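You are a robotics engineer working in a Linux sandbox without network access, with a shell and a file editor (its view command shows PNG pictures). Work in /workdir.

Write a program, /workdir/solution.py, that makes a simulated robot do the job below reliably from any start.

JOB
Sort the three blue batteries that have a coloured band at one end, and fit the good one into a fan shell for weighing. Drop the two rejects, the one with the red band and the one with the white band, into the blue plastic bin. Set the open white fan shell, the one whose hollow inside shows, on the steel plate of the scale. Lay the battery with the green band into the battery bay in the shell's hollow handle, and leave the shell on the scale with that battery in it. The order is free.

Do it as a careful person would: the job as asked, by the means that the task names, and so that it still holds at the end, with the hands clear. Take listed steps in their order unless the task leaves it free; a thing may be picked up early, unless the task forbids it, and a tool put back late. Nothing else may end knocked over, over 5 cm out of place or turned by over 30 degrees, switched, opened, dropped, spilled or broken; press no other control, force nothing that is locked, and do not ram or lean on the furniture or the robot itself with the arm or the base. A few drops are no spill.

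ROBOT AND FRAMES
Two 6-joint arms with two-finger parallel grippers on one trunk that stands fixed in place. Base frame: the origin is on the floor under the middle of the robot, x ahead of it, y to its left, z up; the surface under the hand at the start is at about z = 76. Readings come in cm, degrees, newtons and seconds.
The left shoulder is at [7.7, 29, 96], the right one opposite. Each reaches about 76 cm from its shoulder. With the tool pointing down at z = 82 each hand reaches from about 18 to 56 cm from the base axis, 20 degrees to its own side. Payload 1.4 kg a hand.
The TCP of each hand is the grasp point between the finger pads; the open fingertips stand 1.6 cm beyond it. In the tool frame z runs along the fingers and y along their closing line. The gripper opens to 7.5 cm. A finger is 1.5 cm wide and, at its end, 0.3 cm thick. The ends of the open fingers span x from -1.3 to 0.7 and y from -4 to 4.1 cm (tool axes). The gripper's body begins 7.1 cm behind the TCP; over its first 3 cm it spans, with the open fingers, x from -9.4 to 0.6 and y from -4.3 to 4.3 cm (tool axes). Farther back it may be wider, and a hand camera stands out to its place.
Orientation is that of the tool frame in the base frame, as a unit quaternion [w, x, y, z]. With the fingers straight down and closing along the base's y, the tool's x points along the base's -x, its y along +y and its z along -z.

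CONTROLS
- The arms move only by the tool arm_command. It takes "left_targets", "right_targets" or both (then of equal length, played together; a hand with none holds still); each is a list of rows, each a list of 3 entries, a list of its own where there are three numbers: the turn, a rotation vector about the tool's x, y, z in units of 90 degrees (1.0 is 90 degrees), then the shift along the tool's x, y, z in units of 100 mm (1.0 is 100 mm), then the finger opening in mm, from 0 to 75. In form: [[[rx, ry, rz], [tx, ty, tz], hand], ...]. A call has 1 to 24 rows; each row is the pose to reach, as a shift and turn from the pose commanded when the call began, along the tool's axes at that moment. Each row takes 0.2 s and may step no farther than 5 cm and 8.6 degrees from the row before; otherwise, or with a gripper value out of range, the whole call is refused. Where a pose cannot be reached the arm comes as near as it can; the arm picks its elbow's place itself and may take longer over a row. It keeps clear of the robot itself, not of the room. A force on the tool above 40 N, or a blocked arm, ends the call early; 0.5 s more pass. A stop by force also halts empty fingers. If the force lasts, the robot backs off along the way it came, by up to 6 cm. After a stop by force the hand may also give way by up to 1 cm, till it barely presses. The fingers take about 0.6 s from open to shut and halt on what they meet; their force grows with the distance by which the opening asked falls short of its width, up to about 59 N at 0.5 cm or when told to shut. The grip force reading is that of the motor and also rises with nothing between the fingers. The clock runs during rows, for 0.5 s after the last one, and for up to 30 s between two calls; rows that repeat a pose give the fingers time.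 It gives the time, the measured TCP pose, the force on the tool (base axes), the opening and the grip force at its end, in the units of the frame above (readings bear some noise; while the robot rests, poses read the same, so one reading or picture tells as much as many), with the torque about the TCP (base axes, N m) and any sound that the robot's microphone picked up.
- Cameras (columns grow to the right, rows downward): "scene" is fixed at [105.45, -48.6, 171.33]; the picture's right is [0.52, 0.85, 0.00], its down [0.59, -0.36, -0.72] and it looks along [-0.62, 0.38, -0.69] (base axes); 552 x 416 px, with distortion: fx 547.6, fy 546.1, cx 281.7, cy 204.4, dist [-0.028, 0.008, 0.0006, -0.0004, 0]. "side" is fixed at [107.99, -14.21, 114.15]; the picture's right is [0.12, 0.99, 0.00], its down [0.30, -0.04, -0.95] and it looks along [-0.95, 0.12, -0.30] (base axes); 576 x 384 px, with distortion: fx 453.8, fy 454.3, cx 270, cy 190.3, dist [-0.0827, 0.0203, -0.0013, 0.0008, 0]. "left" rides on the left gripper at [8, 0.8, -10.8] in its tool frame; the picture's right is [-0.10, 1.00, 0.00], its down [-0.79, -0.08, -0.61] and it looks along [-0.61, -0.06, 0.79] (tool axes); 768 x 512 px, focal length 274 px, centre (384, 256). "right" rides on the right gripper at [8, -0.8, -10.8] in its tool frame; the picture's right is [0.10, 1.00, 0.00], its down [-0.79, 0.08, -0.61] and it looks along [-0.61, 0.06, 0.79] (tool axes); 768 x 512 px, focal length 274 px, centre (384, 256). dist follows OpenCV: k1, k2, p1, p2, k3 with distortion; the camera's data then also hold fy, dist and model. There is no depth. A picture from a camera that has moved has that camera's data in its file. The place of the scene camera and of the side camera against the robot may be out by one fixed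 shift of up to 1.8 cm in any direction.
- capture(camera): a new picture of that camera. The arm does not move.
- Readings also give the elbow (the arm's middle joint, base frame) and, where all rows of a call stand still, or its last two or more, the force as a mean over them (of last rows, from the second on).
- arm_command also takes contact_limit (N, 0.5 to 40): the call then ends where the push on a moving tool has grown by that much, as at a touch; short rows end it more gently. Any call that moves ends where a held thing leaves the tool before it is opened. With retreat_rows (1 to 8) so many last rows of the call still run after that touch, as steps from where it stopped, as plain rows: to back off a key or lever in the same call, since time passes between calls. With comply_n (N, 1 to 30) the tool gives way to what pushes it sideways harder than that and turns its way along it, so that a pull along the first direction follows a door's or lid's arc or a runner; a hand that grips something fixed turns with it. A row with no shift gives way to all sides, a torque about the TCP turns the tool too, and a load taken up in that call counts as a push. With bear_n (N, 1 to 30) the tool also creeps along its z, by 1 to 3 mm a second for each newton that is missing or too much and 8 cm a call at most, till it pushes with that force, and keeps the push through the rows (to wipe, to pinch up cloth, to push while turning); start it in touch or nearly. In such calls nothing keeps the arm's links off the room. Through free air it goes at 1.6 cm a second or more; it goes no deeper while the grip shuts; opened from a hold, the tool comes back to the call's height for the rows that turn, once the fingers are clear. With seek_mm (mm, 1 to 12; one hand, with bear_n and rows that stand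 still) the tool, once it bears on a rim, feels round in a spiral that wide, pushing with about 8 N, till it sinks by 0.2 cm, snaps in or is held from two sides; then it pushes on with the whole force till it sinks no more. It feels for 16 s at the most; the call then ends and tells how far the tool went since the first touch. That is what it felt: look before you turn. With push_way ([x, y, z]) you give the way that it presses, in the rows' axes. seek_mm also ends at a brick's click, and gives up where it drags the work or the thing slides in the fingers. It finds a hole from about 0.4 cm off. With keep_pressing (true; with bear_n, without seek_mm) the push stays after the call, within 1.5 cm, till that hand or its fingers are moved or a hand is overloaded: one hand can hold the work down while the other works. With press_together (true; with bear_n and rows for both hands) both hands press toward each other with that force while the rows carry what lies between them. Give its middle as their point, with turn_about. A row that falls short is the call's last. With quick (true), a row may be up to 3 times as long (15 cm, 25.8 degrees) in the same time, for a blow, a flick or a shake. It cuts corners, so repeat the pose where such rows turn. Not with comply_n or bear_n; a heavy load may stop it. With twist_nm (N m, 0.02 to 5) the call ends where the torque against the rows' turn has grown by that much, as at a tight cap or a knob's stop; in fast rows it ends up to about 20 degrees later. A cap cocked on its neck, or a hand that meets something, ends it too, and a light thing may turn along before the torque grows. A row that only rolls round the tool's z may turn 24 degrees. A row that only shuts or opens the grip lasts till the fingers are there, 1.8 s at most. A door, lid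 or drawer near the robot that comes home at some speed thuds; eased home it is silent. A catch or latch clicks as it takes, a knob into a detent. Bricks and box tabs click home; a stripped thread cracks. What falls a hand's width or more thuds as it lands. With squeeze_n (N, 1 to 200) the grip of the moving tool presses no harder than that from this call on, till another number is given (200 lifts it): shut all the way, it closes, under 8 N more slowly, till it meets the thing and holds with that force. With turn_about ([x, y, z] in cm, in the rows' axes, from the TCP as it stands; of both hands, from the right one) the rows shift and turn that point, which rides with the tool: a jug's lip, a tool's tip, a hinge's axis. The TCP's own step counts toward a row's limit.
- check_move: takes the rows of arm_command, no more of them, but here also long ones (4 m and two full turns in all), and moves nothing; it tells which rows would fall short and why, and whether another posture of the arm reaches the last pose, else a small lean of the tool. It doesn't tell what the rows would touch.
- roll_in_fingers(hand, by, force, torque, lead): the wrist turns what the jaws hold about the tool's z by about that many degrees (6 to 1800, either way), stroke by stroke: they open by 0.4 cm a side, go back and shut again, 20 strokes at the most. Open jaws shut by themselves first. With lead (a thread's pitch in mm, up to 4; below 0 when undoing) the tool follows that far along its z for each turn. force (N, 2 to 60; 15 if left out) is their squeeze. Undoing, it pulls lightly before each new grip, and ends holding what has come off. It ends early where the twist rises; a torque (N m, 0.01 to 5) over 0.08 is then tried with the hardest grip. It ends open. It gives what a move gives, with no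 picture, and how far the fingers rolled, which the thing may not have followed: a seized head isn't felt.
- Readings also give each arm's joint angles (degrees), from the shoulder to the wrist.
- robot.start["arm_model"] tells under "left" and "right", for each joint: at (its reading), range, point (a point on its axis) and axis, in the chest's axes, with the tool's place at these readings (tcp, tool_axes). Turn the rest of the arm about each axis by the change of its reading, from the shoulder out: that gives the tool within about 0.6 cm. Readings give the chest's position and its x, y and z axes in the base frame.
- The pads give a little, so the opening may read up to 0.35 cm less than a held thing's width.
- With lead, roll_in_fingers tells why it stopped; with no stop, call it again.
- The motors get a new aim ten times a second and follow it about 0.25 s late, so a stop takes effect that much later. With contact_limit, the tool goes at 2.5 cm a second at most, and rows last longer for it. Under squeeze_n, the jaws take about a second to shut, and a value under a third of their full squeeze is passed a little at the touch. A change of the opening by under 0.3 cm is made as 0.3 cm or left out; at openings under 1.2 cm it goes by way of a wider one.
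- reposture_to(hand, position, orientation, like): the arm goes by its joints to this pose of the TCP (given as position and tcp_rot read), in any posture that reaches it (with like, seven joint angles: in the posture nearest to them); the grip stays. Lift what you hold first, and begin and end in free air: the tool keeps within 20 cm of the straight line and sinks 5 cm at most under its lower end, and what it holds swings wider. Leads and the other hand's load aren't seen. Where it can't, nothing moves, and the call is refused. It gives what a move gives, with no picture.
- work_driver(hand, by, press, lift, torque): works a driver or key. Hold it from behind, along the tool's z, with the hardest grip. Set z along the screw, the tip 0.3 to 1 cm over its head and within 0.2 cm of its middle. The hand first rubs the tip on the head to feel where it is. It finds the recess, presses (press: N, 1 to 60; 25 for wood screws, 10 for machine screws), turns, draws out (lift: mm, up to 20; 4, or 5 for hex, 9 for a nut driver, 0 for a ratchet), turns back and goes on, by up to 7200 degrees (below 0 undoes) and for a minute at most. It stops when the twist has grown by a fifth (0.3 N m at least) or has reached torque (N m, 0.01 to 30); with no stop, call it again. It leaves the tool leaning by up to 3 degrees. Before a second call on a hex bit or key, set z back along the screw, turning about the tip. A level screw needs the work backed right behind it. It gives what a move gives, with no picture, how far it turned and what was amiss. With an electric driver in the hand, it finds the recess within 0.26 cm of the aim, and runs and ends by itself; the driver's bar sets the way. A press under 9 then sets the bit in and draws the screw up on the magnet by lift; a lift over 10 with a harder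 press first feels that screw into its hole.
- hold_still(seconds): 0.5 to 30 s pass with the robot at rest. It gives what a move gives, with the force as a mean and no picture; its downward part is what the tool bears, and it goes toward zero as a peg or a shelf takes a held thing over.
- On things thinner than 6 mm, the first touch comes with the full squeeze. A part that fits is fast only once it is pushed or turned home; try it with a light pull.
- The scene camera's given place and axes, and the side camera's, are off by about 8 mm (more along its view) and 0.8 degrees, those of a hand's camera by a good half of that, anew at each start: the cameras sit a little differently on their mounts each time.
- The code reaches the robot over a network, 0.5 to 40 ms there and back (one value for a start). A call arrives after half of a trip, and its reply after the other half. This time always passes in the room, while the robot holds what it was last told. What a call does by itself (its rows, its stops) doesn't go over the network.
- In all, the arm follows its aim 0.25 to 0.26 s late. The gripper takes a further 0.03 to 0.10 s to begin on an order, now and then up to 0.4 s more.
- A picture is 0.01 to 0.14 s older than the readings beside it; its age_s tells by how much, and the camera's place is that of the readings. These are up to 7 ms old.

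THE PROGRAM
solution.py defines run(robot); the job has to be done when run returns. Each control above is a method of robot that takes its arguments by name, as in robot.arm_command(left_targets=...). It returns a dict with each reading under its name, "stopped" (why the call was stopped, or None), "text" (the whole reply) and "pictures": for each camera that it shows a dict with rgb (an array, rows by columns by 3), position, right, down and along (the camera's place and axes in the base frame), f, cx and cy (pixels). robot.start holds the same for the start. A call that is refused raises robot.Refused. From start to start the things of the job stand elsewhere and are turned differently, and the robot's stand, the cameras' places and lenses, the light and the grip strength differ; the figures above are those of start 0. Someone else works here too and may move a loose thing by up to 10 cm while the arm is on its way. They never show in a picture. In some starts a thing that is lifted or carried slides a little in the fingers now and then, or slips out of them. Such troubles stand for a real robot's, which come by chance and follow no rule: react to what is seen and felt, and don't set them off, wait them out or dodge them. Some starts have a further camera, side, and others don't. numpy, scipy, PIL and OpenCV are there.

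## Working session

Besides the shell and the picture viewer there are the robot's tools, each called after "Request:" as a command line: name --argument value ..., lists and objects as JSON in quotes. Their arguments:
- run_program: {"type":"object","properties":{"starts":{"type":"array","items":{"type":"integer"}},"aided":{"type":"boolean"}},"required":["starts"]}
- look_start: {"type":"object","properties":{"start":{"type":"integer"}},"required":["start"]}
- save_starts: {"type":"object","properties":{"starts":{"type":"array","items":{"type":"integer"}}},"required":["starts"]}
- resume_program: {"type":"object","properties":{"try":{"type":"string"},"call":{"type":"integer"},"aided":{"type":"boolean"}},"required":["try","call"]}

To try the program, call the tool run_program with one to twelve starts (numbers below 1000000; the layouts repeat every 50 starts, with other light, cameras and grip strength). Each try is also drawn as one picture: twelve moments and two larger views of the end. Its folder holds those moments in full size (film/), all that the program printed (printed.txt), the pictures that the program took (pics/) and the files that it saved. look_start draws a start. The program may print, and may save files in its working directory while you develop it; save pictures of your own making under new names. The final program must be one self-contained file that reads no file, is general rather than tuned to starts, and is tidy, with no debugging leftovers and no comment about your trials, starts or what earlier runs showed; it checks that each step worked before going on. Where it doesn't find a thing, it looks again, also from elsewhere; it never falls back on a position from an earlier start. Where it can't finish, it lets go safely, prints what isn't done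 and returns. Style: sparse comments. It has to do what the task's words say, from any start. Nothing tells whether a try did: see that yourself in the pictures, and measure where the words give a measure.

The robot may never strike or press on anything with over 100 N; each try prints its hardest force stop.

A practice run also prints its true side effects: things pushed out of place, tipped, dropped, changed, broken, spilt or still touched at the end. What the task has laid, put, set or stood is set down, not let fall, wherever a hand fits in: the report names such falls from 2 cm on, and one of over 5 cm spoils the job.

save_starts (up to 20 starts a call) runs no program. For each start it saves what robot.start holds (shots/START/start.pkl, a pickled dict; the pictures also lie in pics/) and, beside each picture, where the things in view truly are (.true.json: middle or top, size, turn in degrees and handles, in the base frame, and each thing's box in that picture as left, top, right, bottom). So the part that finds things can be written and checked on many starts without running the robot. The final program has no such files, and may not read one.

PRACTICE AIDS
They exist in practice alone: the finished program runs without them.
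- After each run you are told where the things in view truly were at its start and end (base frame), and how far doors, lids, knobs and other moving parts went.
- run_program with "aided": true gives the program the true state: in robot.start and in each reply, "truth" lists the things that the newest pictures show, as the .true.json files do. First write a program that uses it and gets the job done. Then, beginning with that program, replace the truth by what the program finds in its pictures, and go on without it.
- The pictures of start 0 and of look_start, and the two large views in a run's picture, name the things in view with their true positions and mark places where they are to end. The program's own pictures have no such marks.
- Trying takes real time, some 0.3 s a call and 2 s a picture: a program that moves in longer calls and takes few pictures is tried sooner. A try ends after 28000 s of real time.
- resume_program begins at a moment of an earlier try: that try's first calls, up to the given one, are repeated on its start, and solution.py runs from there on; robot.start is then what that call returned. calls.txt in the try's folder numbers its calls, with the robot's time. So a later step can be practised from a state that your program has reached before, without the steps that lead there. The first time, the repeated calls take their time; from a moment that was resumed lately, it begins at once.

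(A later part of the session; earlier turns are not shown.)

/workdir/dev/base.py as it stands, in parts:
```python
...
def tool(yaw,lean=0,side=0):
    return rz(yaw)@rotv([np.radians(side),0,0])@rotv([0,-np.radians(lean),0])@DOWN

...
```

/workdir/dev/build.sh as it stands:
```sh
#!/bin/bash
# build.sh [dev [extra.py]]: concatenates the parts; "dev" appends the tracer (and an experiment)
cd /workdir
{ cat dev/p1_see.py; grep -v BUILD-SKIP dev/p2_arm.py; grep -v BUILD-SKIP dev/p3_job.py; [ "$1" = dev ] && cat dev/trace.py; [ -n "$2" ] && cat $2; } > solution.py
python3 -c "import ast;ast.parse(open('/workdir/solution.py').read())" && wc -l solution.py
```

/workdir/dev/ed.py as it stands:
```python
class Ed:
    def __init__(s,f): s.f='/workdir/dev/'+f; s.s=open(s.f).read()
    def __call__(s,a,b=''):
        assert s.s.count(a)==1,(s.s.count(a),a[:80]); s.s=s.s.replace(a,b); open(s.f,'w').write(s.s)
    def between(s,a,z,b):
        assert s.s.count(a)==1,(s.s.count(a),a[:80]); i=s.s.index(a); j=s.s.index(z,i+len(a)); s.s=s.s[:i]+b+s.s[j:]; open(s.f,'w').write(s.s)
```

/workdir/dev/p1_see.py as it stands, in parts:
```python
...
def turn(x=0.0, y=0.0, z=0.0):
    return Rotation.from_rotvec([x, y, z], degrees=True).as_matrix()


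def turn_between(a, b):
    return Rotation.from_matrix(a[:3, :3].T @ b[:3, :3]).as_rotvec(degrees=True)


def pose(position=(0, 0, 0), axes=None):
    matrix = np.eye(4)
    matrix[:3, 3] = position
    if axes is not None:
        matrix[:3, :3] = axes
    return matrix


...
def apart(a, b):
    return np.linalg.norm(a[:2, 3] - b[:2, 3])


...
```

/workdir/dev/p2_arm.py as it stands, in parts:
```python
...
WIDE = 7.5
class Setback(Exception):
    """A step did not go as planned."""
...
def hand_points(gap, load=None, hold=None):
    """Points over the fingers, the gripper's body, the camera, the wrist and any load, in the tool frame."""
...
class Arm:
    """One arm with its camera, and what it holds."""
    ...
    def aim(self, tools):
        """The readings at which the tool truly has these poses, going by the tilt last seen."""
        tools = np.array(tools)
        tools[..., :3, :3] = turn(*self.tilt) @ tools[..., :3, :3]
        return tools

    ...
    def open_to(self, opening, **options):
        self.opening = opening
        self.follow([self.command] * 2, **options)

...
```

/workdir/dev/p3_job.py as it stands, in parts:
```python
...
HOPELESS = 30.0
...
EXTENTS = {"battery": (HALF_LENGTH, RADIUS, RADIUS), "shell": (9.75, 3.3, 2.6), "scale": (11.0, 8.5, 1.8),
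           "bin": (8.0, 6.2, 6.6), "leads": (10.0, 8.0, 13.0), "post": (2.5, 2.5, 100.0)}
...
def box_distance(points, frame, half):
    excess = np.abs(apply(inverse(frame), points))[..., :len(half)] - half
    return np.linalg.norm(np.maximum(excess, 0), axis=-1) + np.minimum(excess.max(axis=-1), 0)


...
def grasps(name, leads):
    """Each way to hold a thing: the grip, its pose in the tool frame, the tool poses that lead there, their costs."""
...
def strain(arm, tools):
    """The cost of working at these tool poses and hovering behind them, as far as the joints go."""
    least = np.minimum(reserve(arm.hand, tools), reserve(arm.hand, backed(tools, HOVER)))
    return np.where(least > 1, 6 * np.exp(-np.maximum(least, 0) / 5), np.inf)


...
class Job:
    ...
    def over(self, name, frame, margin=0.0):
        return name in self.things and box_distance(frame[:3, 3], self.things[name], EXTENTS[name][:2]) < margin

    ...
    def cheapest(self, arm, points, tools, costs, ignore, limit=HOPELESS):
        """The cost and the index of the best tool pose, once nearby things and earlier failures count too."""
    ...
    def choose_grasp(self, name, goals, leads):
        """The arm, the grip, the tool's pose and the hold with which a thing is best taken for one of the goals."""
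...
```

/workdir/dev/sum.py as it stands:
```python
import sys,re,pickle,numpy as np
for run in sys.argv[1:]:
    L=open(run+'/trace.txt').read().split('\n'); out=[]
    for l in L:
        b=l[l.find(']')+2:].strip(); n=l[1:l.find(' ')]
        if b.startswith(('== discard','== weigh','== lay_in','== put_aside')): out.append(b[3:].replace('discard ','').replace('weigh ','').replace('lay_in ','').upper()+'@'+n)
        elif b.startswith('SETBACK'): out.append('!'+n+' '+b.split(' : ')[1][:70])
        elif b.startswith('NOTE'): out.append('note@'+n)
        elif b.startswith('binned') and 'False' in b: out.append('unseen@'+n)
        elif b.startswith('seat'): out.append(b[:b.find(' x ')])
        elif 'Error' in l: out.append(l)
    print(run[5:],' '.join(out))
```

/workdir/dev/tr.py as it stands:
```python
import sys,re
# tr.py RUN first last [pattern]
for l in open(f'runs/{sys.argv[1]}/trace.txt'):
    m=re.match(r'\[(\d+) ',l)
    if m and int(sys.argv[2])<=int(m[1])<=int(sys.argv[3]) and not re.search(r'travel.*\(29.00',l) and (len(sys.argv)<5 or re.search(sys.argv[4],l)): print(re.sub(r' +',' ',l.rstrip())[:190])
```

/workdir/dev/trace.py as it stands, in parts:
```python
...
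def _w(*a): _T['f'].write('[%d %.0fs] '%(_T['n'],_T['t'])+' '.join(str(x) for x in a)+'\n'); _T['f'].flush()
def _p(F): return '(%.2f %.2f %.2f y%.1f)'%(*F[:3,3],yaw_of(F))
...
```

```bash
cd /workdir; python3 dev/sum.py runs/022_start*; python3 dev/tr.py 022_start83 56 90
```

```text
022_start109 RED@0 WHITE@36 SHELL@65 GREEN@93 seat [-0.56, 0.05, 0.12] unseen@128 unseen@128
022_start112 RED@0 WHITE@28 SHELL@58 !64 the fan shell has moved SHELL@68 GREEN@94 seat [0.07, 0.22, 0.05] unseen@140 unseen@140
022_start139 RED@0 WHITE@30 SHELL@57 !62 the fan shell has moved SHELL@66 GREEN@89 seat [-0.08, 0.12, -0.02] unseen@117 unseen@117
022_start77 RED@0 WHITE@29 SHELL@58 GREEN@83 seat [-0.15, 0.22, 0.05]
022_start78 RED@0 WHITE@31 SHELL@60 GREEN@85 seat [0.5, 0.09, 0.26]
022_start79 RED@0 WHITE@29 SHELL@59 GREEN@86 seat [0.28, 0.03, 0.15]
022_start81 RED@0 WHITE@32 SHELL@59 GREEN@87 seat [0.43, 0.06, 0.17]
022_start82 RED@0 WHITE@31 !33 a lead lies across the white-banded battery SHELL@34 GREEN@60 seat [0.17, 0.1, 0.02] WHITE@89 unseen@124 unseen@124
022_start83 RED@0 WHITE@34 SHELL@63 !82 no steady approach to the fan shell SHELL@83 !103 no steady approach to the fan shell SHELL@104 !124 no steady approach to the fan shell SHELL@125 !145 no steady approach to the fan shell SHELL@146 !166 no steady approach to the fan shell SHELL@167 !187 no steady approach to the fan shell SHELL@188 !208 no steady approach to the fan shell unseen@214 unseen@214
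022_start84 RED@0 WHITE@27 SHELL@58 GREEN@85 seat [0.39, 0.28, 0.46]
022_start85 RED@0 WHITE@34 SHELL@61 GREEN@92 seat [0.61, 0.24, -0.05] unseen@123 unseen@123
022_start88 RED@0 WHITE@27 SHELL@56 GREEN@81 seat [0.47, -0.17, -0.0] unseen@113 unseen@113
[58 124s] borne [0.03, 0.16, 0.6] trail [-0.17, -0.3, -1.01]
[59 126s] grip 3.2 gap 3.13
[60 128s] move (40.24 36.19 92.65 y-64.8) err [-0.19, -0.4, -1.72] trail [0.31, 0.42, 0.56] F [0.1, 0.6, -1.7]
[61 129s] grip 7.5 gap 7.5
[63 131s] binned white True (41.00 36.25 77.50 y-60.0) TRUE [40.6, 35.6, 78.3] y-56.0 t18
[63 131s] == weigh shell
[63 131s] grasp shell right 7.5 (4.37 0.24 2.78 y6.8) lean 29 side -12 at (54.63 8.69 76.00 y-96.4)
[65 141s] travel right (52.26 0.03 86.40 y-89.6) lean 29 side -12 off [0.2, -0.2, 0.1]
[66 141s] sight shell (54.66 7.66 75.71 y-94.2) sh 1.00 su 0.80 tilt [-2.6, 3.4] tool-in [7.97, -1.61, 10.78] TRUE [54.4, 8.0, 77.3] y-96.0 t0
[66 141s] grasp shell left 7.5 (-2.64 0.50 2.39 y176.5) lean 30 side 6 at (54.66 7.66 75.71 y-94.2)
[69 153s] travel left (54.87 14.80 85.85 y82.3) lean 30 side 6 off [-0.2, 0.3, 0.3]
[70 153s] sight shell (54.40 7.55 76.03 y-97.0) sh 1.00 su 0.98 tilt [-0.9, -3.6] tool-in [-7.48, -0.67, 10.11] TRUE [54.4, 8.0, 77.3] y-96.0 t0
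[70 153s] grasp shell right 7.5 (4.25 0.35 2.59 y5.2) lean 30 side -9 at (54.40 7.55 76.03 y-97.0)
[73 165s] travel right (52.46 -1.03 86.32 y-91.8) lean 30 side -9 off [-0.0, -0.2, 0.1]
[74 165s] sight shell (54.69 7.62 75.80 y-94.6) sh 1.00 su 0.84 tilt [-2.6, 3.8] tool-in [9.01, -1.56, 10.65] TRUE [54.4, 8.0, 77.3] y-96.0 t0
[74 165s] grasp shell left 7.5 (-2.64 0.50 2.39 y176.5) lean 30 side 6 at (54.69 7.62 75.80 y-94.6)
[77 178s] travel left (54.95 14.76 85.95 y82.0) lean 30 side 6 off [-0.1, 0.3, 0.3]
[78 178s] sight shell (54.37 7.66 76.05 y-96.9) sh 1.00 su 0.98 tilt [-0.9, -3.7] tool-in [-7.38, -0.39, 10.23] TRUE [54.4, 8.0, 77.3] y-96.0 t0
[78 178s] grasp shell right 7.5 (4.25 0.35 2.59 y5.2) lean 30 side -9 at (54.37 7.66 76.05 y-96.9)
[81 190s] travel right (52.45 -0.92 86.34 y-91.8) lean 30 side -9 off [-0.2, -0.0, 0.5]
[82 190s] sight shell (54.59 7.62 75.77 y-94.1) sh 1.00 su 0.80 tilt [-2.5, 3.2] tool-in [8.71, -1.69, 11.03] TRUE [54.4, 8.0, 77.3] y-96.0 t0
[82 190s] SETBACK in weigh : no steady approach to the fan shell
[82 190s] == recover
[83 192s] == weigh shell
[83 192s] grasp shell left 7.5 (-2.64 0.50 2.39 y176.5) lean 30 side 6 at (54.59 7.62 75.77 y-94.1)
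[86 204s] travel left (54.79 14.76 85.92 y82.5) lean 30 side 6 off [0.3, 0.5, 0.4]
[87 204s] sight shell (54.40 7.48 76.05 y-97.1) sh 1.00 su 0.98 tilt [-1.0, -3.4] tool-in [-7.79, -0.26, 10.25] TRUE [54.4, 8.0, 77.3] y-96.0 t0
[87 204s] grasp shell right 7.5 (4.25 0.35 2.59 y5.2) lean 30 side -9 at (54.40 7.48 76.05 y-97.1)
[90 216s] travel right (52.46 -1.10 86.34 y-91.9) lean 30 side -9 off [-0.1, -0.3, 0.3]
```

```bash
cd /workdir; python3 dev/tr.py 022_start112 58 76 'sight|grasp|SETB|grip'; echo; python3 dev/tr.py 022_start139 57 74 'sight|grasp|SETB|grip'; cat dev/plan0.py
```

```text
[58 106s] grasp shell right 2.6 (-2.33 -1.89 2.95 y-5.0) lean 0 side -18 at (50.85 7.13 75.62 y-42.4)
[62 118s] sight shell (50.25 9.36 76.56 y-41.8) sh 0.96 su 0.89 tilt [0.8, -3.1] tool-in [-0.57, -6.08, 11.09] TRUE [50.8, 8.5, 77.3] y-39.0 t0
[62 118s] grasp shell right 2.6 (-2.33 -1.89 2.95 y-5.0) lean 0 side -18 at (50.25 9.36 76.56 y-41.8)
[64 120s] sight shell (45.50 12.73 76.75 y-40.7) sh 0.88 su 0.88 tilt [1.6, -2.6] tool-in [3.33, -2.32, 5.54] TRUE [46.0, 11.7, 77.3] y-38.0 t0
[64 120s] SETBACK in weigh : the fan shell has moved
[66 124s] grip 3.64 gap 3.65
[68 126s] grip 7.5 gap 7.49
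[68 126s] grasp shell right 2.6 (-2.33 -1.89 2.95 y-5.0) lean 0 side -18 at (45.50 12.73 76.75 y-40.7)
[70 129s] sight shell (45.26 12.83 76.88 y-41.3) sh 0.81 su 0.92 tilt [-0.2, -2.4] tool-in [-2.17, -4.75, 10.87] TRUE [46.0, 11.7, 77.3] y-38.0 t0
[70 129s] grasp shell right 2.6 (-2.33 -1.89 2.95 y-5.0) lean 0 side -18 at (45.26 12.83 76.88 y-41.3)
[72 131s] sight shell (45.14 12.69 76.73 y-40.9) sh 0.69 su 0.88 tilt [1.0, -2.3] tool-in [-2.45, -2.33, 7.0] TRUE [46.0, 11.7, 77.3] y-38.0 t0
[75 133s] sight shell (45.32 12.42 76.66 y-41.1) sh 0.61 su 0.84 tilt [1.3, -2.2] tool-in [-2.68, -2.06, 2.76] TRUE [46.0, 11.7, 77.3] y-38.0 t0
[76 136s] grip 0 gap 0.24

[57 87s] grasp shell right 2.6 (-2.34 -2.00 2.90 y175.0) lean -0 side 24 at (60.58 -1.17 75.37 y-60.3)
[60 95s] sight shell (60.84 -0.55 74.92 y-55.4) sh 1.00 su 0.99 tilt [-2.8, 1.2] tool-in [-2.76, -6.09, 11.92] TRUE [60.9, -0.8, 77.3] y-58.0 t0
[60 95s] grasp shell right 2.6 (-2.34 -2.05 2.88 y175.0) lean -0 side 27 at (60.84 -0.55 74.92 y-55.4)
[62 97s] sight shell (56.11 3.93 75.20 y-52.9) sh 0.70 su 0.97 tilt [-2.5, 1.6] tool-in [3.86, -2.17, 5.41] TRUE [55.7, 4.7, 77.3] y-57.0 t1
[62 97s] SETBACK in weigh : the fan shell has moved
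[64 100s] grip 3.66 gap 3.66
[66 103s] grip 7.5 gap 7.46
[66 103s] grasp shell right 2.6 (-2.34 -2.00 2.90 y175.0) lean -0 side 24 at (56.11 3.93 75.20 y-52.9)
[68 105s] sight shell (55.39 5.02 75.08 y-55.6) sh 1.00 su 0.99 tilt [-2.9, 1.0] tool-in [-1.05, -5.83, 10.6] TRUE [55.5, 5.0, 77.3] y-58.0 t0
[68 105s] grasp shell right 2.6 (-2.34 -2.00 2.90 y175.0) lean -0 side 24 at (55.39 5.02 75.08 y-55.6)
[70 107s] sight shell (55.56 4.89 75.14 y-55.3) sh 0.74 su 0.97 tilt [-2.7, 1.4] tool-in [-2.77, -3.2, 6.78] TRUE [55.5, 5.0, 77.3] y-58.0 t0
[73 109s] sight shell (55.72 4.56 75.17 y-55.3) sh 0.56 su 0.98 tilt [-2.4, 1.8] tool-in [-2.75, -1.93, 3.02] TRUE [55.5, 5.0, 77.3] y-58.0 t0
[74 112s] grip 0 gap 0.23
import sys,time,pickle,json; sys.path.insert(0,'dev')
from p3_job import *
class R: pass
for s in range(int(sys.argv[1]),int(sys.argv[2])):
    r=R(); r.start=pickle.load(open(f'shots/{s}/start.pkl','rb')); j=Job(r); t0=time.time()
    P=r.start['pictures']; views=j.fixed_views(P)+[a.look(P[a.hand]) for a in j.arms]
    j.things['post']=find_post(views); miss=j.survey(views,['scale','bin','shell',*COLOURS]); t1=time.time()
    out=[]
    gb=bin_goals().at(j.things['bin'])
    gs=Goals([(flat(PAN_MIDDLE,0,1.8,h+y),abs(y-7)/30) for y in range(-20,31,10) for h in(90,-90)],on=('scale',))
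    for n,g in(('red',gb),('white',gb),('shell',gs.at(j.things['scale'])),('green',Goals([(j.things['scale']@flat(PAN_MIDDLE,0,1.8,100)@SEAT,0)],on=('scale','shell')))):
        if len(sys.argv)>3 and n!=sys.argv[3]: continue
        try: a,gr,t,h=j.choose_grasp(n,g,[])
        except OutOfReach: out.append('OUT'); continue
        c,b=j.best_goal(a,n,gr,h,g)
        o=('WALL ' if gr is BY_WALL else '')+'%s l%d s%d g%.1f'%(a.hand[0],np.degrees(np.arcsin(-t[2,0])).round(),np.degrees(np.arcsin(t[2,1])).round(),c)
        if n in REJECTS:
            G=inverse(j.things['bin'])@g.frames[b]
            o+=' %s p%d y%d T%d'%('C' if t[0,0]>0 else '-',np.degrees(np.arcsin(G[2,0])).round(),yaw_of(G).round(),25*np.sqrt(tilted((g.frames[b]@inverse(h))[None]))[0])
        out.append(o)
    print(s,miss,out,'%.1f %.1f'%(t1-t0,time.time()-t1),flush=True)
```

```bash
cd /workdir/dev; python3 - <<'E'
from ed import Ed
e=Ed('p3_job.py')
e.between('''    def choose_grasp(self, name, goals, leads):''','''        least, choice = HOPELESS, None''','''    def choose_grasp(self, name, goals, leads, current, loyalty):
        """The arm, the grip, the tool's pose and the hold with which a thing is best taken for one of the goals."""
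        ignore = (name, *(below for below in ("scale", "shell") if self.over(below, self.things[name])))
        options = []
        for (grip, hold, takes, costs), arm in product(grasps(name, leads), self.arms):
            tools, points = self.things[name] @ takes, hand_points(grip.opening)
            turned = np.linalg.norm(tools[:, :3, :3] - arm.tool[:3, :3], axis=(1, 2)) > 0.6
            change = loyalty * (turned | (apart(tools[0], arm.tool) > 8)) + (loyalty - 1.5) * (arm is not current)
            cost, best = self.cheapest(arm, points, tools, costs + strain(arm, arm.aim(tools)) + change, ignore)
            options.append((cost, arm, grip, takes[best], hold))
''')
e('''        for _ in range(5):
            best, grip, take, hold = self.choose_grasp(name, goals, leads)
''','''        for loyalty in (1.5, 1.5, 4, 6, 8, 8):
            best, grip, take, hold = self.choose_grasp(name, goals, leads, arm, loyalty)
''')
E
sed -i 's/j.choose_grasp(n,g,\[\])/j.choose_grasp(n,g,[],None,1.5)/' plan0.py
cd ..; for r in 020_start50 020_start66 020_start69 015_start20 017_start58; do n=$(grep -m1 STOP runs/$r/trace.txt | sed 's/^\[\([0-9]*\).*/\1/'); echo "--- $r $n"; python3 dev/tr.py $r $((n-1)) $((n+12)) 'hold|STOP|sight|survey' | cut -c1-175 | head -5; done
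```

```text
--- 020_start50 44
[44 86s] STOP stopped in row 3 (right hand): the held thing left the tool; the commanded pose is now the measured one
[53 97s] survey [('shell', '(44.54 -5.79 76.00 y-111.3)')] missing []
[55 103s] sight shell (45.95 -6.41 75.70 y-110.6) sh 0.80 su 0.91 tilt [-4.5, 5.6] tool-in [-0.12, -1.05, 11.66] TRUE [45.3, -5.6, 77.3] y-110.0 t0
--- 020_start66 69
[68 120s] hold shell [1.21, -0.66, 1.92] x-axis [-0.98, -0.0, 0.17] z [-0.17, 0.06, -0.98] gap 5.16 fit [0.77, 0.96] TRUE [50.5, -8.7, 80.9] y-2.0 t0
[69 122s] STOP stopped in row 7 (right hand): the held thing left the tool; the commanded pose is now the measured one
[78 131s] survey [('shell', '(47.30 -16.85 77.80 y-31.2)')] missing []
[80 136s] sight shell (46.57 -16.56 75.80 y-30.3) sh 0.94 su 0.95 tilt [-0.6, -0.2] tool-in [0.08, 1.68, 13.47] TRUE [46.8, -16.5, 77.4] y-29.0 t1
--- 020_start69 51
[50 85s] hold shell [-3.17, 0.73, 3.33] x-axis [0.94, 0.0, -0.33] z [-0.33, -0.1, -0.94] gap 5.46 fit [0.9, 0.86] TRUE [48.0, 6.4, 80.8] y-100.0 t0
[51 88s] STOP stopped in row 6 (right hand): the held thing left the tool; the commanded pose is now the measured one
[60 97s] survey [('shell', '(46.47 0.72 76.00 y-97.1)')] missing []
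[62 104s] sight shell (47.79 0.72 76.09 y-101.6) sh 1.00 su 0.91 tilt [-1.4, 3.6] tool-in [3.12, -1.46, 11.65] TRUE [47.4, 0.9, 77.3] y-100.0 t0
--- 015_start20 81
[80 197s] hold shell [-1.21, -0.84, 3.3] x-axis [-0.91, -0.0, 0.42] z [-0.41, 0.16, -0.9] gap 4.62 fit [0.92, 0.96] TRUE [50.3, 8.1, 81.0] y-12.0 t0
[81 201s] STOP stopped in row 11 (right hand): the held thing left the tool; the commanded pose is now the measured one
[90 211s] survey [('shell', '(42.32 -2.89 75.82 y14.8)')] missing []
[92 217s] sight shell (43.25 -3.15 75.67 y14.9) sh 1.00 su 0.98 tilt [-0.3, -0.5] tool-in [-3.99, 0.96, 11.64] TRUE [43.2, -2.9, 77.3] y13.0 t0
--- 017_start58 70
[69 144s] hold shell [1.39, -0.24, 2.26] x-axis [-0.94, 0.0, 0.33] z [-0.33, -0.17, -0.93] gap 5.23 fit [0.85, 0.93] TRUE [50.0, 4.3, 80.8] y81.0 t0
[70 147s] STOP stopped in row 7 (right hand): the held thing left the tool; the commanded pose is now the measured one
[79 156s] survey [('shell', '(48.87 -5.19 76.08 y89.5)')] missing []
[81 163s] sight shell (49.47 -5.75 76.10 y91.9) sh 0.96 su 0.97 tilt [-0.1, 3.7] tool-in [0.46, 2.13, 11.77] TRUE [48.6, -6.0, 77.6] y89.0 t4
```

```bash
cd /workdir; cat > dev/x_slip.py <<'E'

_follow=Arm.follow; _bring=Job.bring; _S={}
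def _b(s,arm,place,*a,**k):
    if place==_S['place'] and not _S.get('done'): _S['job']=s
    return _bring(s,arm,place,*a,**k)
def _f(arm,poses,*a,**k):
    j=_S.pop('job',None)
    if not j: return _follow(arm,poses,*a,**k)
    _S['done']=1; place=_S['place']
    fine=[pose(p[:3,3]*(1-u)+q[:3,3]*u,p[:3,:3]@turn(*u*turn_between(p,q))) for p,q in zip(poses,poses[1:]) for u in (0,.33,.67)]
    d=[box_distance((p@arm.hold)[:3,3],j.things[place],EXTENTS[place][:2]) for p in fine]
    i=next((i for i,x in enumerate(d) if x<_S['d']),len(d)-1)
    _follow(arm,fine[:i:3]+[fine[i]]); _w('SLIP at',round(d[i],1),_p(arm.tool@arm.hold))
    arm.open_to(min(arm.gap+1.5,WIDE)); arm.open_to(0)
    raise Setback('test release')
Job.bring=_b; Arm.follow=_f
_run0=_run
def _run(robot):
    rng=np.random.default_rng(int(abs(sum(robot.start['left_position'])*100+sum(robot.start['right_force'])*10)))
    _S.clear(); _S.update(place='scale',d=rng.uniform(-4,4))
    _run0(robot)
E
dev/build.sh dev dev/x_slip.py
```

```text
1355 solution.py
```

Request:
run_program --starts '[83,105,110,118,124,127,134,138]' --aided true

```text
start 83: the program ran to its end; ended at 254 s after 138 calls; force stops 0; side effects: shell left was dropped, not set down; fan shell was let fall 6 cm into its place; picture: runs/023_start83/film.png
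truly, at the start (base frame, cm): red-ringed battery middle [44.7, 20.2, 76.9], turned 54.0 degrees; parts bin middle [42.0, 33.4, 79.3], turned -94.0 degrees; white-ringed battery middle [27.9, 19.7, 76.9], turned 142.0 degrees; fan shell middle [54.4, 8.0, 77.3], turned -96.0 degrees; bench scale pan top [37.8, -22.0, 77.8], turned -90.0 degrees; green-ringed battery middle [30.8, -6.2, 76.9], turned 33.0 degrees; battery bay top [55.0, 8.6, 76.2], turned -96.0 degrees; battery lead middle [40.0, 17.0, 76.2]; battery lead middle [39.7, 1.0, 76.2]; battery lead middle [17.1, 26.6, 74.8]; white-ringed battery plug middle [17.1, 23.4, 72.9], turned -24.0 degrees; bench scale middle [36.0, -22.0, 76.9], turned -90.0 degrees; bench scale tare button middle [27.4, -27.5, 77.9], slid to -0.0 (shut 0.0, open 0.2); fan wheel middle [54.2, 1.0, 77.2], turned to 0.0 degrees (shut 0.0, open 360.0)
truly, at the end (base frame, cm): red-ringed battery middle [40.2, 32.2, 77.3], turned 30.0 degrees; parts bin middle [42.0, 33.4, 79.3], turned -94.0 degrees; white-ringed battery middle [40.6, 35.3, 78.4], turned -57.0 degrees; fan shell middle [47.3, -12.0, 78.3], turned -62.0 degrees; bench scale pan top [37.8, -22.0, 77.8], turned -90.0 degrees; green-ringed battery middle [30.8, -6.2, 76.9], turned 33.0 degrees; battery bay top [46.9, -11.4, 77.0], turned -62.0 degrees; battery lead middle [35.4, 32.3, 80.2]; coiled-lead battery middle [36.1, -49.0, 77.3], turned 0.0 degrees; coiled-lead battery middle [34.6, -51.1, 77.3], turned 180.0 degrees; bench scale tare button middle [27.4, -27.5, 77.9], slid to -0.0 (shut 0.0, open 0.2); coiled-lead battery middle [33.7, -53.1, 77.3], turned 0.0 degrees; small carton middle [33.5, -55.5, 79.8], turned -88.0 degrees; coiled-lead battery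 middle [35.8, -55.2, 77.3], turned 180.0 degrees; coiled-lead battery middle [34.9, -57.2, 77.3], turned 0.0 degrees; battery lead middle [49.0, 26.8, 82.6]
truly, parts that move: bench scale tare button slides from 0 (shut) to 2 (open) mm: -0 at the start, -0 to -0 on the way, -0 at the end; fan wheel turns from 0 (shut) to 360 (open) degrees: 0 at the start, -5.2 to 0.3 on the way, -5.2 at the end
setback: test release
setback: the fan shell is not where it was
setback: the fan shell is not where it was
setback: the fan shell is not where it was
setback: the fan shell is not where it was
setback: the fan shell is not where it was
setback: the fan shell is not where it was
not done: the fan shell is not on the scale
not done: the green-banded battery is not in the battery bay

start 105: the program ran to its end; ended at 208 s after 142 calls; force stops 0; side effects: none; picture: runs/023_start105/film.png
truly, at the start (base frame, cm): red-ringed battery middle [45.9, 10.1, 76.9], turned -24.0 degrees; parts bin middle [49.4, 22.7, 79.3], turned -94.0 degrees; white-ringed battery middle [33.2, -4.4, 76.9], turned 88.0 degrees; fan shell middle [56.3, -11.6, 77.3], turned -97.0 degrees; bench scale pan top [47.8, -32.0, 77.8], turned -90.0 degrees; green-ringed battery middle [35.6, -13.6, 76.9], turned 129.0 degrees; battery bay top [56.9, -11.0, 76.2], turned -97.0 degrees; battery lead middle [27.5, -5.0, 73.7]; bench scale tare button middle [37.4, -37.5, 77.9], slid to -0.0 (shut 0.0, open 0.2); bench scale middle [46.0, -32.0, 76.9], turned -90.0 degrees; battery lead middle [32.3, 8.4, 76.2]; fan wheel middle [56.0, -18.6, 77.2], turned to 0.0 degrees (shut 0.0, open 360.0)
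truly, at the end (base frame, cm): red-ringed battery middle [49.3, 23.1, 78.2], turned 28.0 degrees; parts bin middle [49.4, 22.7, 79.3], turned -94.0 degrees; white-ringed battery middle [46.7, 23.6, 78.8], turned -111.0 degrees; fan shell middle [47.9, -32.0, 79.1], turned 89.0 degrees; bench scale pan top [47.8, -32.0, 77.8], turned -90.0 degrees; green-ringed battery middle [47.6, -32.9, 78.9], turned -90.0 degrees; battery bay top [47.3, -32.7, 78.0], turned 89.0 degrees; bench scale tare button middle [37.4, -37.5, 77.9], slid to -0.0 (shut 0.0, open 0.2); bench scale middle [46.0, -32.0, 76.9], turned -90.0 degrees; battery lead middle [49.6, -44.1, 79.2]; fan wheel middle [47.5, -25.1, 79.0], turned to -3.7 degrees (shut 0.0, open 360.0); coiled-lead battery middle [46.1, -59.0, 77.3], turned 0.0 degrees; battery lead middle [45.7, 13.3, 85.6]; coiled-lead battery middle [44.6, -61.1, 77.3], turned 180.0 degrees; white-ringed battery plug middle [47.3, 14.6, 83.7], turned 124.0 degrees; coiled-lead battery middle [43.7, -63.1, 77.3], turned 0.0 degrees
truly, parts that move: bench scale tare button slides from 0 (shut) to 2 (open) mm: -0 at the start, -0 to -0 on the way, -0 at the end; fan wheel turns from 0 (shut) to 360 (open) degrees: 0 at the start, -3.9 to 0.2 on the way, -3.7 at the end
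setback: test release

start 110: the program ran to its end; ended at 212 s after 136 calls; force stops 0; side effects: fan shell was let fall 2 cm into its place; picture: runs/023_start110/film.png
truly, at the start (base frame, cm): red-ringed battery middle [30.2, 2.9, 76.9], turned -132.0 degrees; parts bin middle [38.9, 27.3, 79.3], turned 83.0 degrees; white-ringed battery middle [22.2, 10.5, 76.9], turned -122.0 degrees; fan shell middle [46.2, -1.5, 77.3], turned 80.0 degrees; bench scale pan top [37.8, -27.0, 77.8], turned -90.0 degrees; green-ringed battery middle [29.2, -9.8, 76.9], turned 1.0 degrees; battery bay top [45.6, -2.1, 76.2], turned 80.0 degrees; battery lead middle [39.8, -10.7, 76.3]; battery lead middle [22.5, -6.8, 76.2]; bench scale middle [36.0, -27.0, 76.9], turned -90.0 degrees; bench scale tare button middle [27.4, -32.5, 77.9], slid to -0.0 (shut 0.0, open 0.2); battery lead middle [16.7, 0.3, 71.7]; fan wheel middle [46.9, 5.5, 77.2], turned to 0.1 degrees (shut 0.0, open 360.0)
truly, at the end (base frame, cm): red-ringed battery middle [39.8, 27.0, 77.3], turned -44.0 degrees; parts bin middle [38.9, 27.3, 79.3], turned 83.0 degrees; white-ringed battery middle [36.4, 26.9, 77.3], turned 135.0 degrees; fan shell middle [41.8, -16.3, 78.4], turned -6.0 degrees; bench scale pan top [37.8, -27.0, 77.8], turned -90.0 degrees; green-ringed battery middle [29.2, -9.8, 76.9], turned 1.0 degrees; battery bay top [41.1, -16.2, 77.1], turned -6.0 degrees; battery lead middle [31.5, 35.7, 84.1]; white-ringed battery plug middle [27.1, 34.7, 83.4], turned -88.0 degrees; bench scale tare button middle [27.4, -32.5, 77.9], slid to -0.0 (shut 0.0, open 0.2); bench scale middle [36.0, -27.0, 76.9], turned -90.0 degrees; coiled-lead battery middle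 [36.1, -54.0, 77.3], turned 0.0 degrees; coiled-lead battery middle [34.6, -56.1, 77.3], turned 180.0 degrees; coiled-lead battery middle [33.7, -58.1, 77.3], turned 0.0 degrees; small carton middle [33.5, -60.5, 79.8], turned -88.0 degrees; coiled-lead battery middle [35.8, -60.2, 77.3], turned 180.0 degrees
truly, parts that move: bench scale tare button slides from 0 (shut) to 2 (open) mm: -0 at the start, -0 to -0 on the way, -0 at the end; fan wheel turns from 0 (shut) to 360 (open) degrees: 0.1 at the start, -4.4 to 0.2 on the way, -4.4 at the end
setback: test release
setback: the fan shell is not where it was
setback: the fan shell is not where it was
setback: the fan shell is not where it was
setback: the fan shell is not where it was
setback: the fan shell is not where it was
setback: the fan shell is not where it was
not done: the fan shell is not on the scale
not done: the green-banded battery is not in the battery bay

start 118: the program ran to its end; ended at 389 s after 231 calls; force stops 0; side effects: none; picture: runs/023_start118/film.png
truly, at the start (base frame, cm): red-ringed battery middle [34.1, 8.4, 76.9], turned 177.0 degrees; parts bin middle [47.8, 20.7, 79.3], turned 111.0 degrees; white-ringed battery middle [37.6, 0.1, 76.9], turned -149.0 degrees; fan shell middle [54.8, -1.8, 77.3], turned -23.0 degrees; bench scale pan top [42.8, -27.0, 77.8], turned -90.0 degrees; green-ringed battery middle [43.8, -13.0, 76.9], turned -175.0 degrees; battery bay top [54.3, -1.0, 76.2], turned -23.0 degrees; battery lead middle [27.3, -7.7, 76.2]; battery lead middle [21.8, 8.4, 75.2]; battery lead middle [32.6, -15.3, 76.2]; bench scale tare button middle [32.4, -32.5, 77.9], slid to -0.0 (shut 0.0, open 0.2); bench scale middle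 [41.0, -27.0, 76.9], turned -90.0 degrees; fan wheel middle [61.4, -4.0, 77.2], turned to 0.0 degrees (shut 0.0, open 360.0)
truly, at the end (base frame, cm): red-ringed battery middle [47.4, 19.0, 77.3], turned 110.0 degrees; parts bin middle [47.8, 20.7, 79.3], turned 111.0 degrees; white-ringed battery middle [44.3, 20.4, 78.4], turned -10.0 degrees; fan shell middle [50.8, -14.4, 78.2], turned -62.0 degrees; bench scale pan top [42.8, -27.0, 77.8], turned -90.0 degrees; green-ringed battery middle [43.8, -13.0, 76.9], turned -175.0 degrees; battery bay top [50.5, -13.8, 77.0], turned -62.0 degrees; bench scale tare button middle [32.4, -32.5, 77.9], slid to -0.0 (shut 0.0, open 0.2); battery lead middle [42.6, 24.8, 83.5]; bench scale middle [41.0, -27.0, 76.9], turned -90.0 degrees; coiled-lead battery middle [41.1, -54.0, 77.3], turned 0.0 degrees; coiled-lead battery middle [39.7, -56.0, 77.3], turned 180.0 degrees; coiled-lead battery middle [38.8, -58.1, 77.3], turned 0.0 degrees; small carton middle [38.5, -60.5, 79.8], turned -88.0 degrees; coiled-lead battery middle [40.8, -60.2, 77.3], turned 180.0 degrees; coiled-lead battery middle [40.0, -62.2, 77.3], turned 0.0 degrees
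truly, parts that move: bench scale tare button slides from 0 (shut) to 2 (open) mm: -0 at the start, -0 to -0 on the way, -0 at the end; fan wheel turns from 0 (shut) to 360 (open) degrees: 0 at the start, 0 to 7.2 on the way, 7.2 at the end
setback: test release
setback: could not find the fan shell
setback: could not find the fan shell
setback: the fan shell is not where it was
setback: could not find the fan shell
setback: the fan shell is not where it was
setback: could not find the fan shell
not done: the fan shell is not on the scale
not done: the green-banded battery is not in the battery bay

start 124: the program ran to its end; ended at 225 s after 151 calls; force stops 0; side effects: none; picture: runs/023_start124/film.png
truly, at the start (base frame, cm): red-ringed battery middle [36.5, -0.4, 76.9], turned -80.0 degrees; parts bin middle [45.6, 23.6, 79.3], turned -47.0 degrees; white-ringed battery middle [31.1, -11.4, 76.9], turned 156.0 degrees; fan shell middle [51.1, 0.6, 77.3], turned 120.0 degrees; bench scale pan top [37.8, -27.0, 77.8], turned -90.0 degrees; green-ringed battery middle [42.9, -14.6, 76.9], turned 2.0 degrees; battery bay top [51.0, -0.3, 76.2], turned 120.0 degrees; battery lead middle [40.3, -12.2, 76.7]; white-ringed battery plug middle [19.8, -10.3, 76.1], turned -4.0 degrees; bench scale middle [36.0, -27.0, 76.9], turned -90.0 degrees; battery lead middle [18.9, -7.4, 75.7]; bench scale tare button middle [27.4, -32.5, 77.9], slid to -0.0 (shut 0.0, open 0.2); fan wheel middle [47.1, 6.3, 77.2], turned to -0.0 degrees (shut 0.0, open 360.0); battery lead middle [54.2, -13.0, 76.2]
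truly, at the end (base frame, cm): red-ringed battery middle [43.4, 23.2, 77.3], turned 17.0 degrees; parts bin middle [45.7, 23.4, 79.3], turned -45.0 degrees; white-ringed battery middle [47.2, 20.8, 77.4], turned 70.0 degrees; fan shell middle [37.9, -27.0, 79.1], turned -91.0 degrees; bench scale pan top [37.8, -27.0, 77.8], turned -90.0 degrees; green-ringed battery middle [38.3, -26.1, 78.9], turned 91.0 degrees; battery bay top [38.4, -26.3, 78.0], turned -91.0 degrees; bench scale tare button middle [27.4, -32.5, 77.9], slid to -0.0 (shut 0.0, open 0.2); fan wheel middle [38.4, -34.0, 79.0], turned to -0.8 degrees (shut 0.0, open 360.0); battery lead middle [46.7, 30.9, 82.3]; coiled-lead battery middle [36.1, -54.0, 77.3], turned 0.0 degrees; bench scale middle [36.0, -27.0, 76.9], turned -90.0 degrees; coiled-lead battery middle [34.6, -56.1, 77.3], turned 180.0 degrees; coiled-lead battery middle [33.7, -58.1, 77.3], turned 0.0 degrees; small carton middle [33.5, -60.5, 79.8], turned -88.0 degrees; coiled-lead battery middle [35.8, -60.2, 77.3], turned 180.0 degrees
truly, parts that move: bench scale tare button slides from 0 (shut) to 2 (open) mm: -0 at the start, -0 to -0 on the way, -0 at the end; fan wheel turns from 0 (shut) to 360 (open) degrees: -0 at the start, -0.8 to -0 on the way, -0.8 at the end
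setback: test release

start 127: the program ran to its end; ended at 205 s after 143 calls; force stops 0; side effects: none; picture: runs/023_start127/film.png
truly, at the start (base frame, cm): red-ringed battery middle [23.9, 11.4, 76.9], turned 67.0 degrees; parts bin middle [43.8, 24.5, 79.3], turned -110.0 degrees; white-ringed battery middle [27.2, 2.4, 76.9], turned 116.0 degrees; fan shell middle [46.7, -6.0, 77.3], turned 79.0 degrees; bench scale pan top [37.8, -27.0, 77.8], turned -90.0 degrees; green-ringed battery middle [27.2, -12.2, 76.9], turned 141.0 degrees; battery bay top [46.0, -6.5, 76.2], turned 79.0 degrees; green-ringed battery plug middle [19.3, -12.2, 76.1], turned -94.0 degrees; battery lead middle [28.1, 23.0, 76.2]; battery lead middle [17.6, -6.1, 75.4]; white-ringed battery plug middle [19.2, 10.5, 76.1], turned -42.0 degrees; battery lead middle [19.2, 11.5, 74.6]; bench scale middle [36.0, -27.0, 76.9], turned -90.0 degrees; fan wheel middle [47.4, 1.0, 77.2], turned to 0.0 degrees (shut 0.0, open 360.0); bench scale tare button middle [27.4, -32.5, 77.9], slid to -0.0 (shut 0.0, open 0.2)
truly, at the end (base frame, cm): red-ringed battery middle [44.0, 25.4, 77.3], turned 9.0 degrees; parts bin middle [43.8, 24.5, 79.3], turned -110.0 degrees; white-ringed battery middle [44.4, 22.7, 77.3], turned 175.0 degrees; fan shell middle [38.1, -26.8, 79.1], turned 99.0 degrees; bench scale pan top [37.8, -27.0, 77.8], turned -90.0 degrees; green-ringed battery middle [37.8, -28.0, 78.9], turned -81.0 degrees; battery bay top [37.7, -27.6, 78.0], turned 99.0 degrees; battery lead middle [28.9, -36.2, 78.0]; bench scale tare button middle [27.4, -32.5, 77.9], slid to -0.0 (shut 0.0, open 0.2); green-ringed battery plug middle [18.9, -42.9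, 76.0], turned 179.0 degrees; battery lead middle [33.5, 21.3, 81.7]; bench scale middle [36.0, -27.0, 76.9], turned -90.0 degrees; coiled-lead battery middle [36.1, -54.0, 77.3], turned 0.0 degrees; coiled-lead battery middle [34.6, -56.1, 77.3], turned 180.0 degrees; coiled-lead battery middle [33.7, -58.1, 77.3], turned 0.0 degrees; fan wheel middle [36.5, -20.1, 79.0], turned to -0.2 degrees (shut 0.0, open 360.0)
truly, parts that move: fan wheel turns from 0 (shut) to 360 (open) degrees: 0 at the start, -0.2 to 0 on the way, -0.2 at the end; bench scale tare button slides from 0 (shut) to 2 (open) mm: -0 at the start, -0 to -0 on the way, -0 at the end
setback: test release

start 134: the program ran to its end; ended at 211 s after 165 calls; force stops 0; side effects: none; picture: runs/023_start134/film.png
truly, at the start (base frame, cm): red-ringed battery middle [41.5, 14.6, 76.9], turned -114.0 degrees; parts bin middle [42.9, 30.9, 79.3], turned 39.0 degrees; white-ringed battery middle [34.7, -2.8, 76.9], turned 116.0 degrees; fan shell middle [50.1, -1.8, 77.3], turned -63.0 degrees; bench scale pan top [37.8, -27.0, 77.8], turned -90.0 degrees; green-ringed battery middle [41.7, -15.2, 76.9], turned -1.0 degrees; battery bay top [50.3, -1.0, 76.2], turned -63.0 degrees; battery lead middle [28.0, 8.2, 76.2]; white-ringed battery plug middle [26.9, 5.4, 76.2], turned -44.0 degrees; bench scale middle [36.0, -27.0, 76.9], turned -90.0 degrees; bench scale tare button middle [27.4, -32.5, 77.9], slid to -0.0 (shut 0.0, open 0.2); battery lead middle [42.5, 3.4, 76.6]; battery lead middle [53.1, -14.1, 76.2]; fan wheel middle [53.7, -7.8, 77.2], turned to -0.0 degrees (shut 0.0, open 360.0)
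truly, at the end (base frame, cm): red-ringed battery middle [43.1, 30.1, 77.3], turned -79.0 degrees; parts bin middle [42.9, 31.0, 79.3], turned 39.0 degrees; white-ringed battery middle [40.9, 30.2, 77.3], turned -79.0 degrees; fan shell middle [38.0, -26.8, 79.1], turned -60.0 degrees; bench scale pan top [37.8, -27.0, 77.8], turned -90.0 degrees; green-ringed battery middle [37.8, -25.8, 79.1], turned 119.0 degrees; battery bay top [38.2, -25.9, 78.0], turned -60.0 degrees; bench scale tare button middle [27.4, -32.5, 77.9], slid to -0.0 (shut 0.0, open 0.2); fan wheel middle [42.0, -32.6, 79.0], turned to 0.0 degrees (shut 0.0, open 360.0); bench scale middle [36.0, -27.0, 76.9], turned -90.0 degrees; coiled-lead battery middle [36.1, -54.0, 77.3], turned 0.0 degrees; coiled-lead battery middle [34.6, -56.1, 77.3], turned 180.0 degrees; battery lead middle [43.5, 21.6, 83.2]; battery lead middle [43.5, 21.7, 82.9]; coiled-lead battery middle [33.7, -58.1, 77.3], turned 0.0 degrees; small carton middle [33.5, -60.5, 79.8], turned -88.0 degrees
truly, parts that move: bench scale tare button slides from 0 (shut) to 2 (open) mm: -0 at the start, -0 to -0 on the way, -0 at the end; fan wheel turns from 0 (shut) to 360 (open) degrees: -0 at the start, -0 to 0.1 on the way, 0 at the end
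setback: test release

start 138: the program ran to its end; ended at 245 s after 176 calls; force stops 0; side effects: none; picture: runs/023_start138/film.png
truly, at the start (base frame, cm): red-ringed battery middle [30.7, 12.1, 76.9], turned -65.0 degrees; parts bin middle [45.4, 23.9, 79.4], turned 133.0 degrees; white-ringed battery middle [25.5, 3.0, 76.9], turned 98.0 degrees; fan shell middle [45.3, 2.0, 77.3], turned -105.0 degrees; bench scale pan top [37.8, -27.0, 77.8], turned -90.0 degrees; green-ringed battery middle [27.9, -10.4, 76.9], turned -178.0 degrees; battery bay top [46.0, 2.5, 76.2], turned -105.0 degrees; white-ringed battery plug middle [20.6, 13.2, 76.2], turned -63.0 degrees; battery lead middle [22.6, 15.5, 76.2]; green-ringed battery plug middle [21.9, -15.5, 76.5], turned -53.0 degrees; bench scale middle [36.0, -27.0, 76.9], turned -90.0 degrees; battery lead middle [36.6, 1.2, 76.2]; fan wheel middle [44.1, -4.9, 77.2], turned to 0.0 degrees (shut 0.0, open 360.0); battery lead middle [16.7, -11.9, 75.2]; bench scale tare button middle [27.4, -32.5, 77.9], slid to -0.0 (shut 0.0, open 0.2)
truly, at the end (base frame, cm): red-ringed battery middle [43.6, 23.8, 77.4], turned 10.0 degrees; parts bin middle [45.4, 23.9, 79.4], turned 133.0 degrees; white-ringed battery middle [44.2, 21.9, 78.6], turned 102.0 degrees; fan shell middle [38.1, -26.6, 79.1], turned -80.0 degrees; bench scale pan top [37.8, -27.0, 77.8], turned -90.0 degrees; green-ringed battery middle [38.3, -25.3, 78.9], turned 102.0 degrees; battery bay top [38.6, -25.8, 78.0], turned -80.0 degrees; battery lead middle [40.6, 31.3, 85.7]; bench scale tare button middle [27.4, -32.5, 77.9], slid to -0.0 (shut 0.0, open 0.2); fan wheel middle [39.9, -33.4, 79.0],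 turned to 7.9 degrees (shut 0.0, open 360.0); bench scale middle [36.0, -27.0, 76.9], turned -90.0 degrees; coiled-lead battery middle [36.1, -54.0, 77.3], turned 0.0 degrees; coiled-lead battery middle [34.6, -56.1, 77.3], turned 180.0 degrees; coiled-lead battery middle [33.7, -58.1, 77.3], turned 0.0 degrees; small carton middle [33.5, -60.5, 79.8], turned -88.0 degrees; coiled-lead battery middle [35.8, -60.2, 77.3], turned 180.0 degrees
truly, parts that move: fan wheel turns from 0 (shut) to 360 (open) degrees: 0 at the start, 0 to 8.1 on the way, 7.9 at the end; bench scale tare button slides from 0 (shut) to 2 (open) mm: -0 at the start, -0 to -0 on the way, -0 at the end
setback: test release
setback: the green-banded battery is not where it was
```

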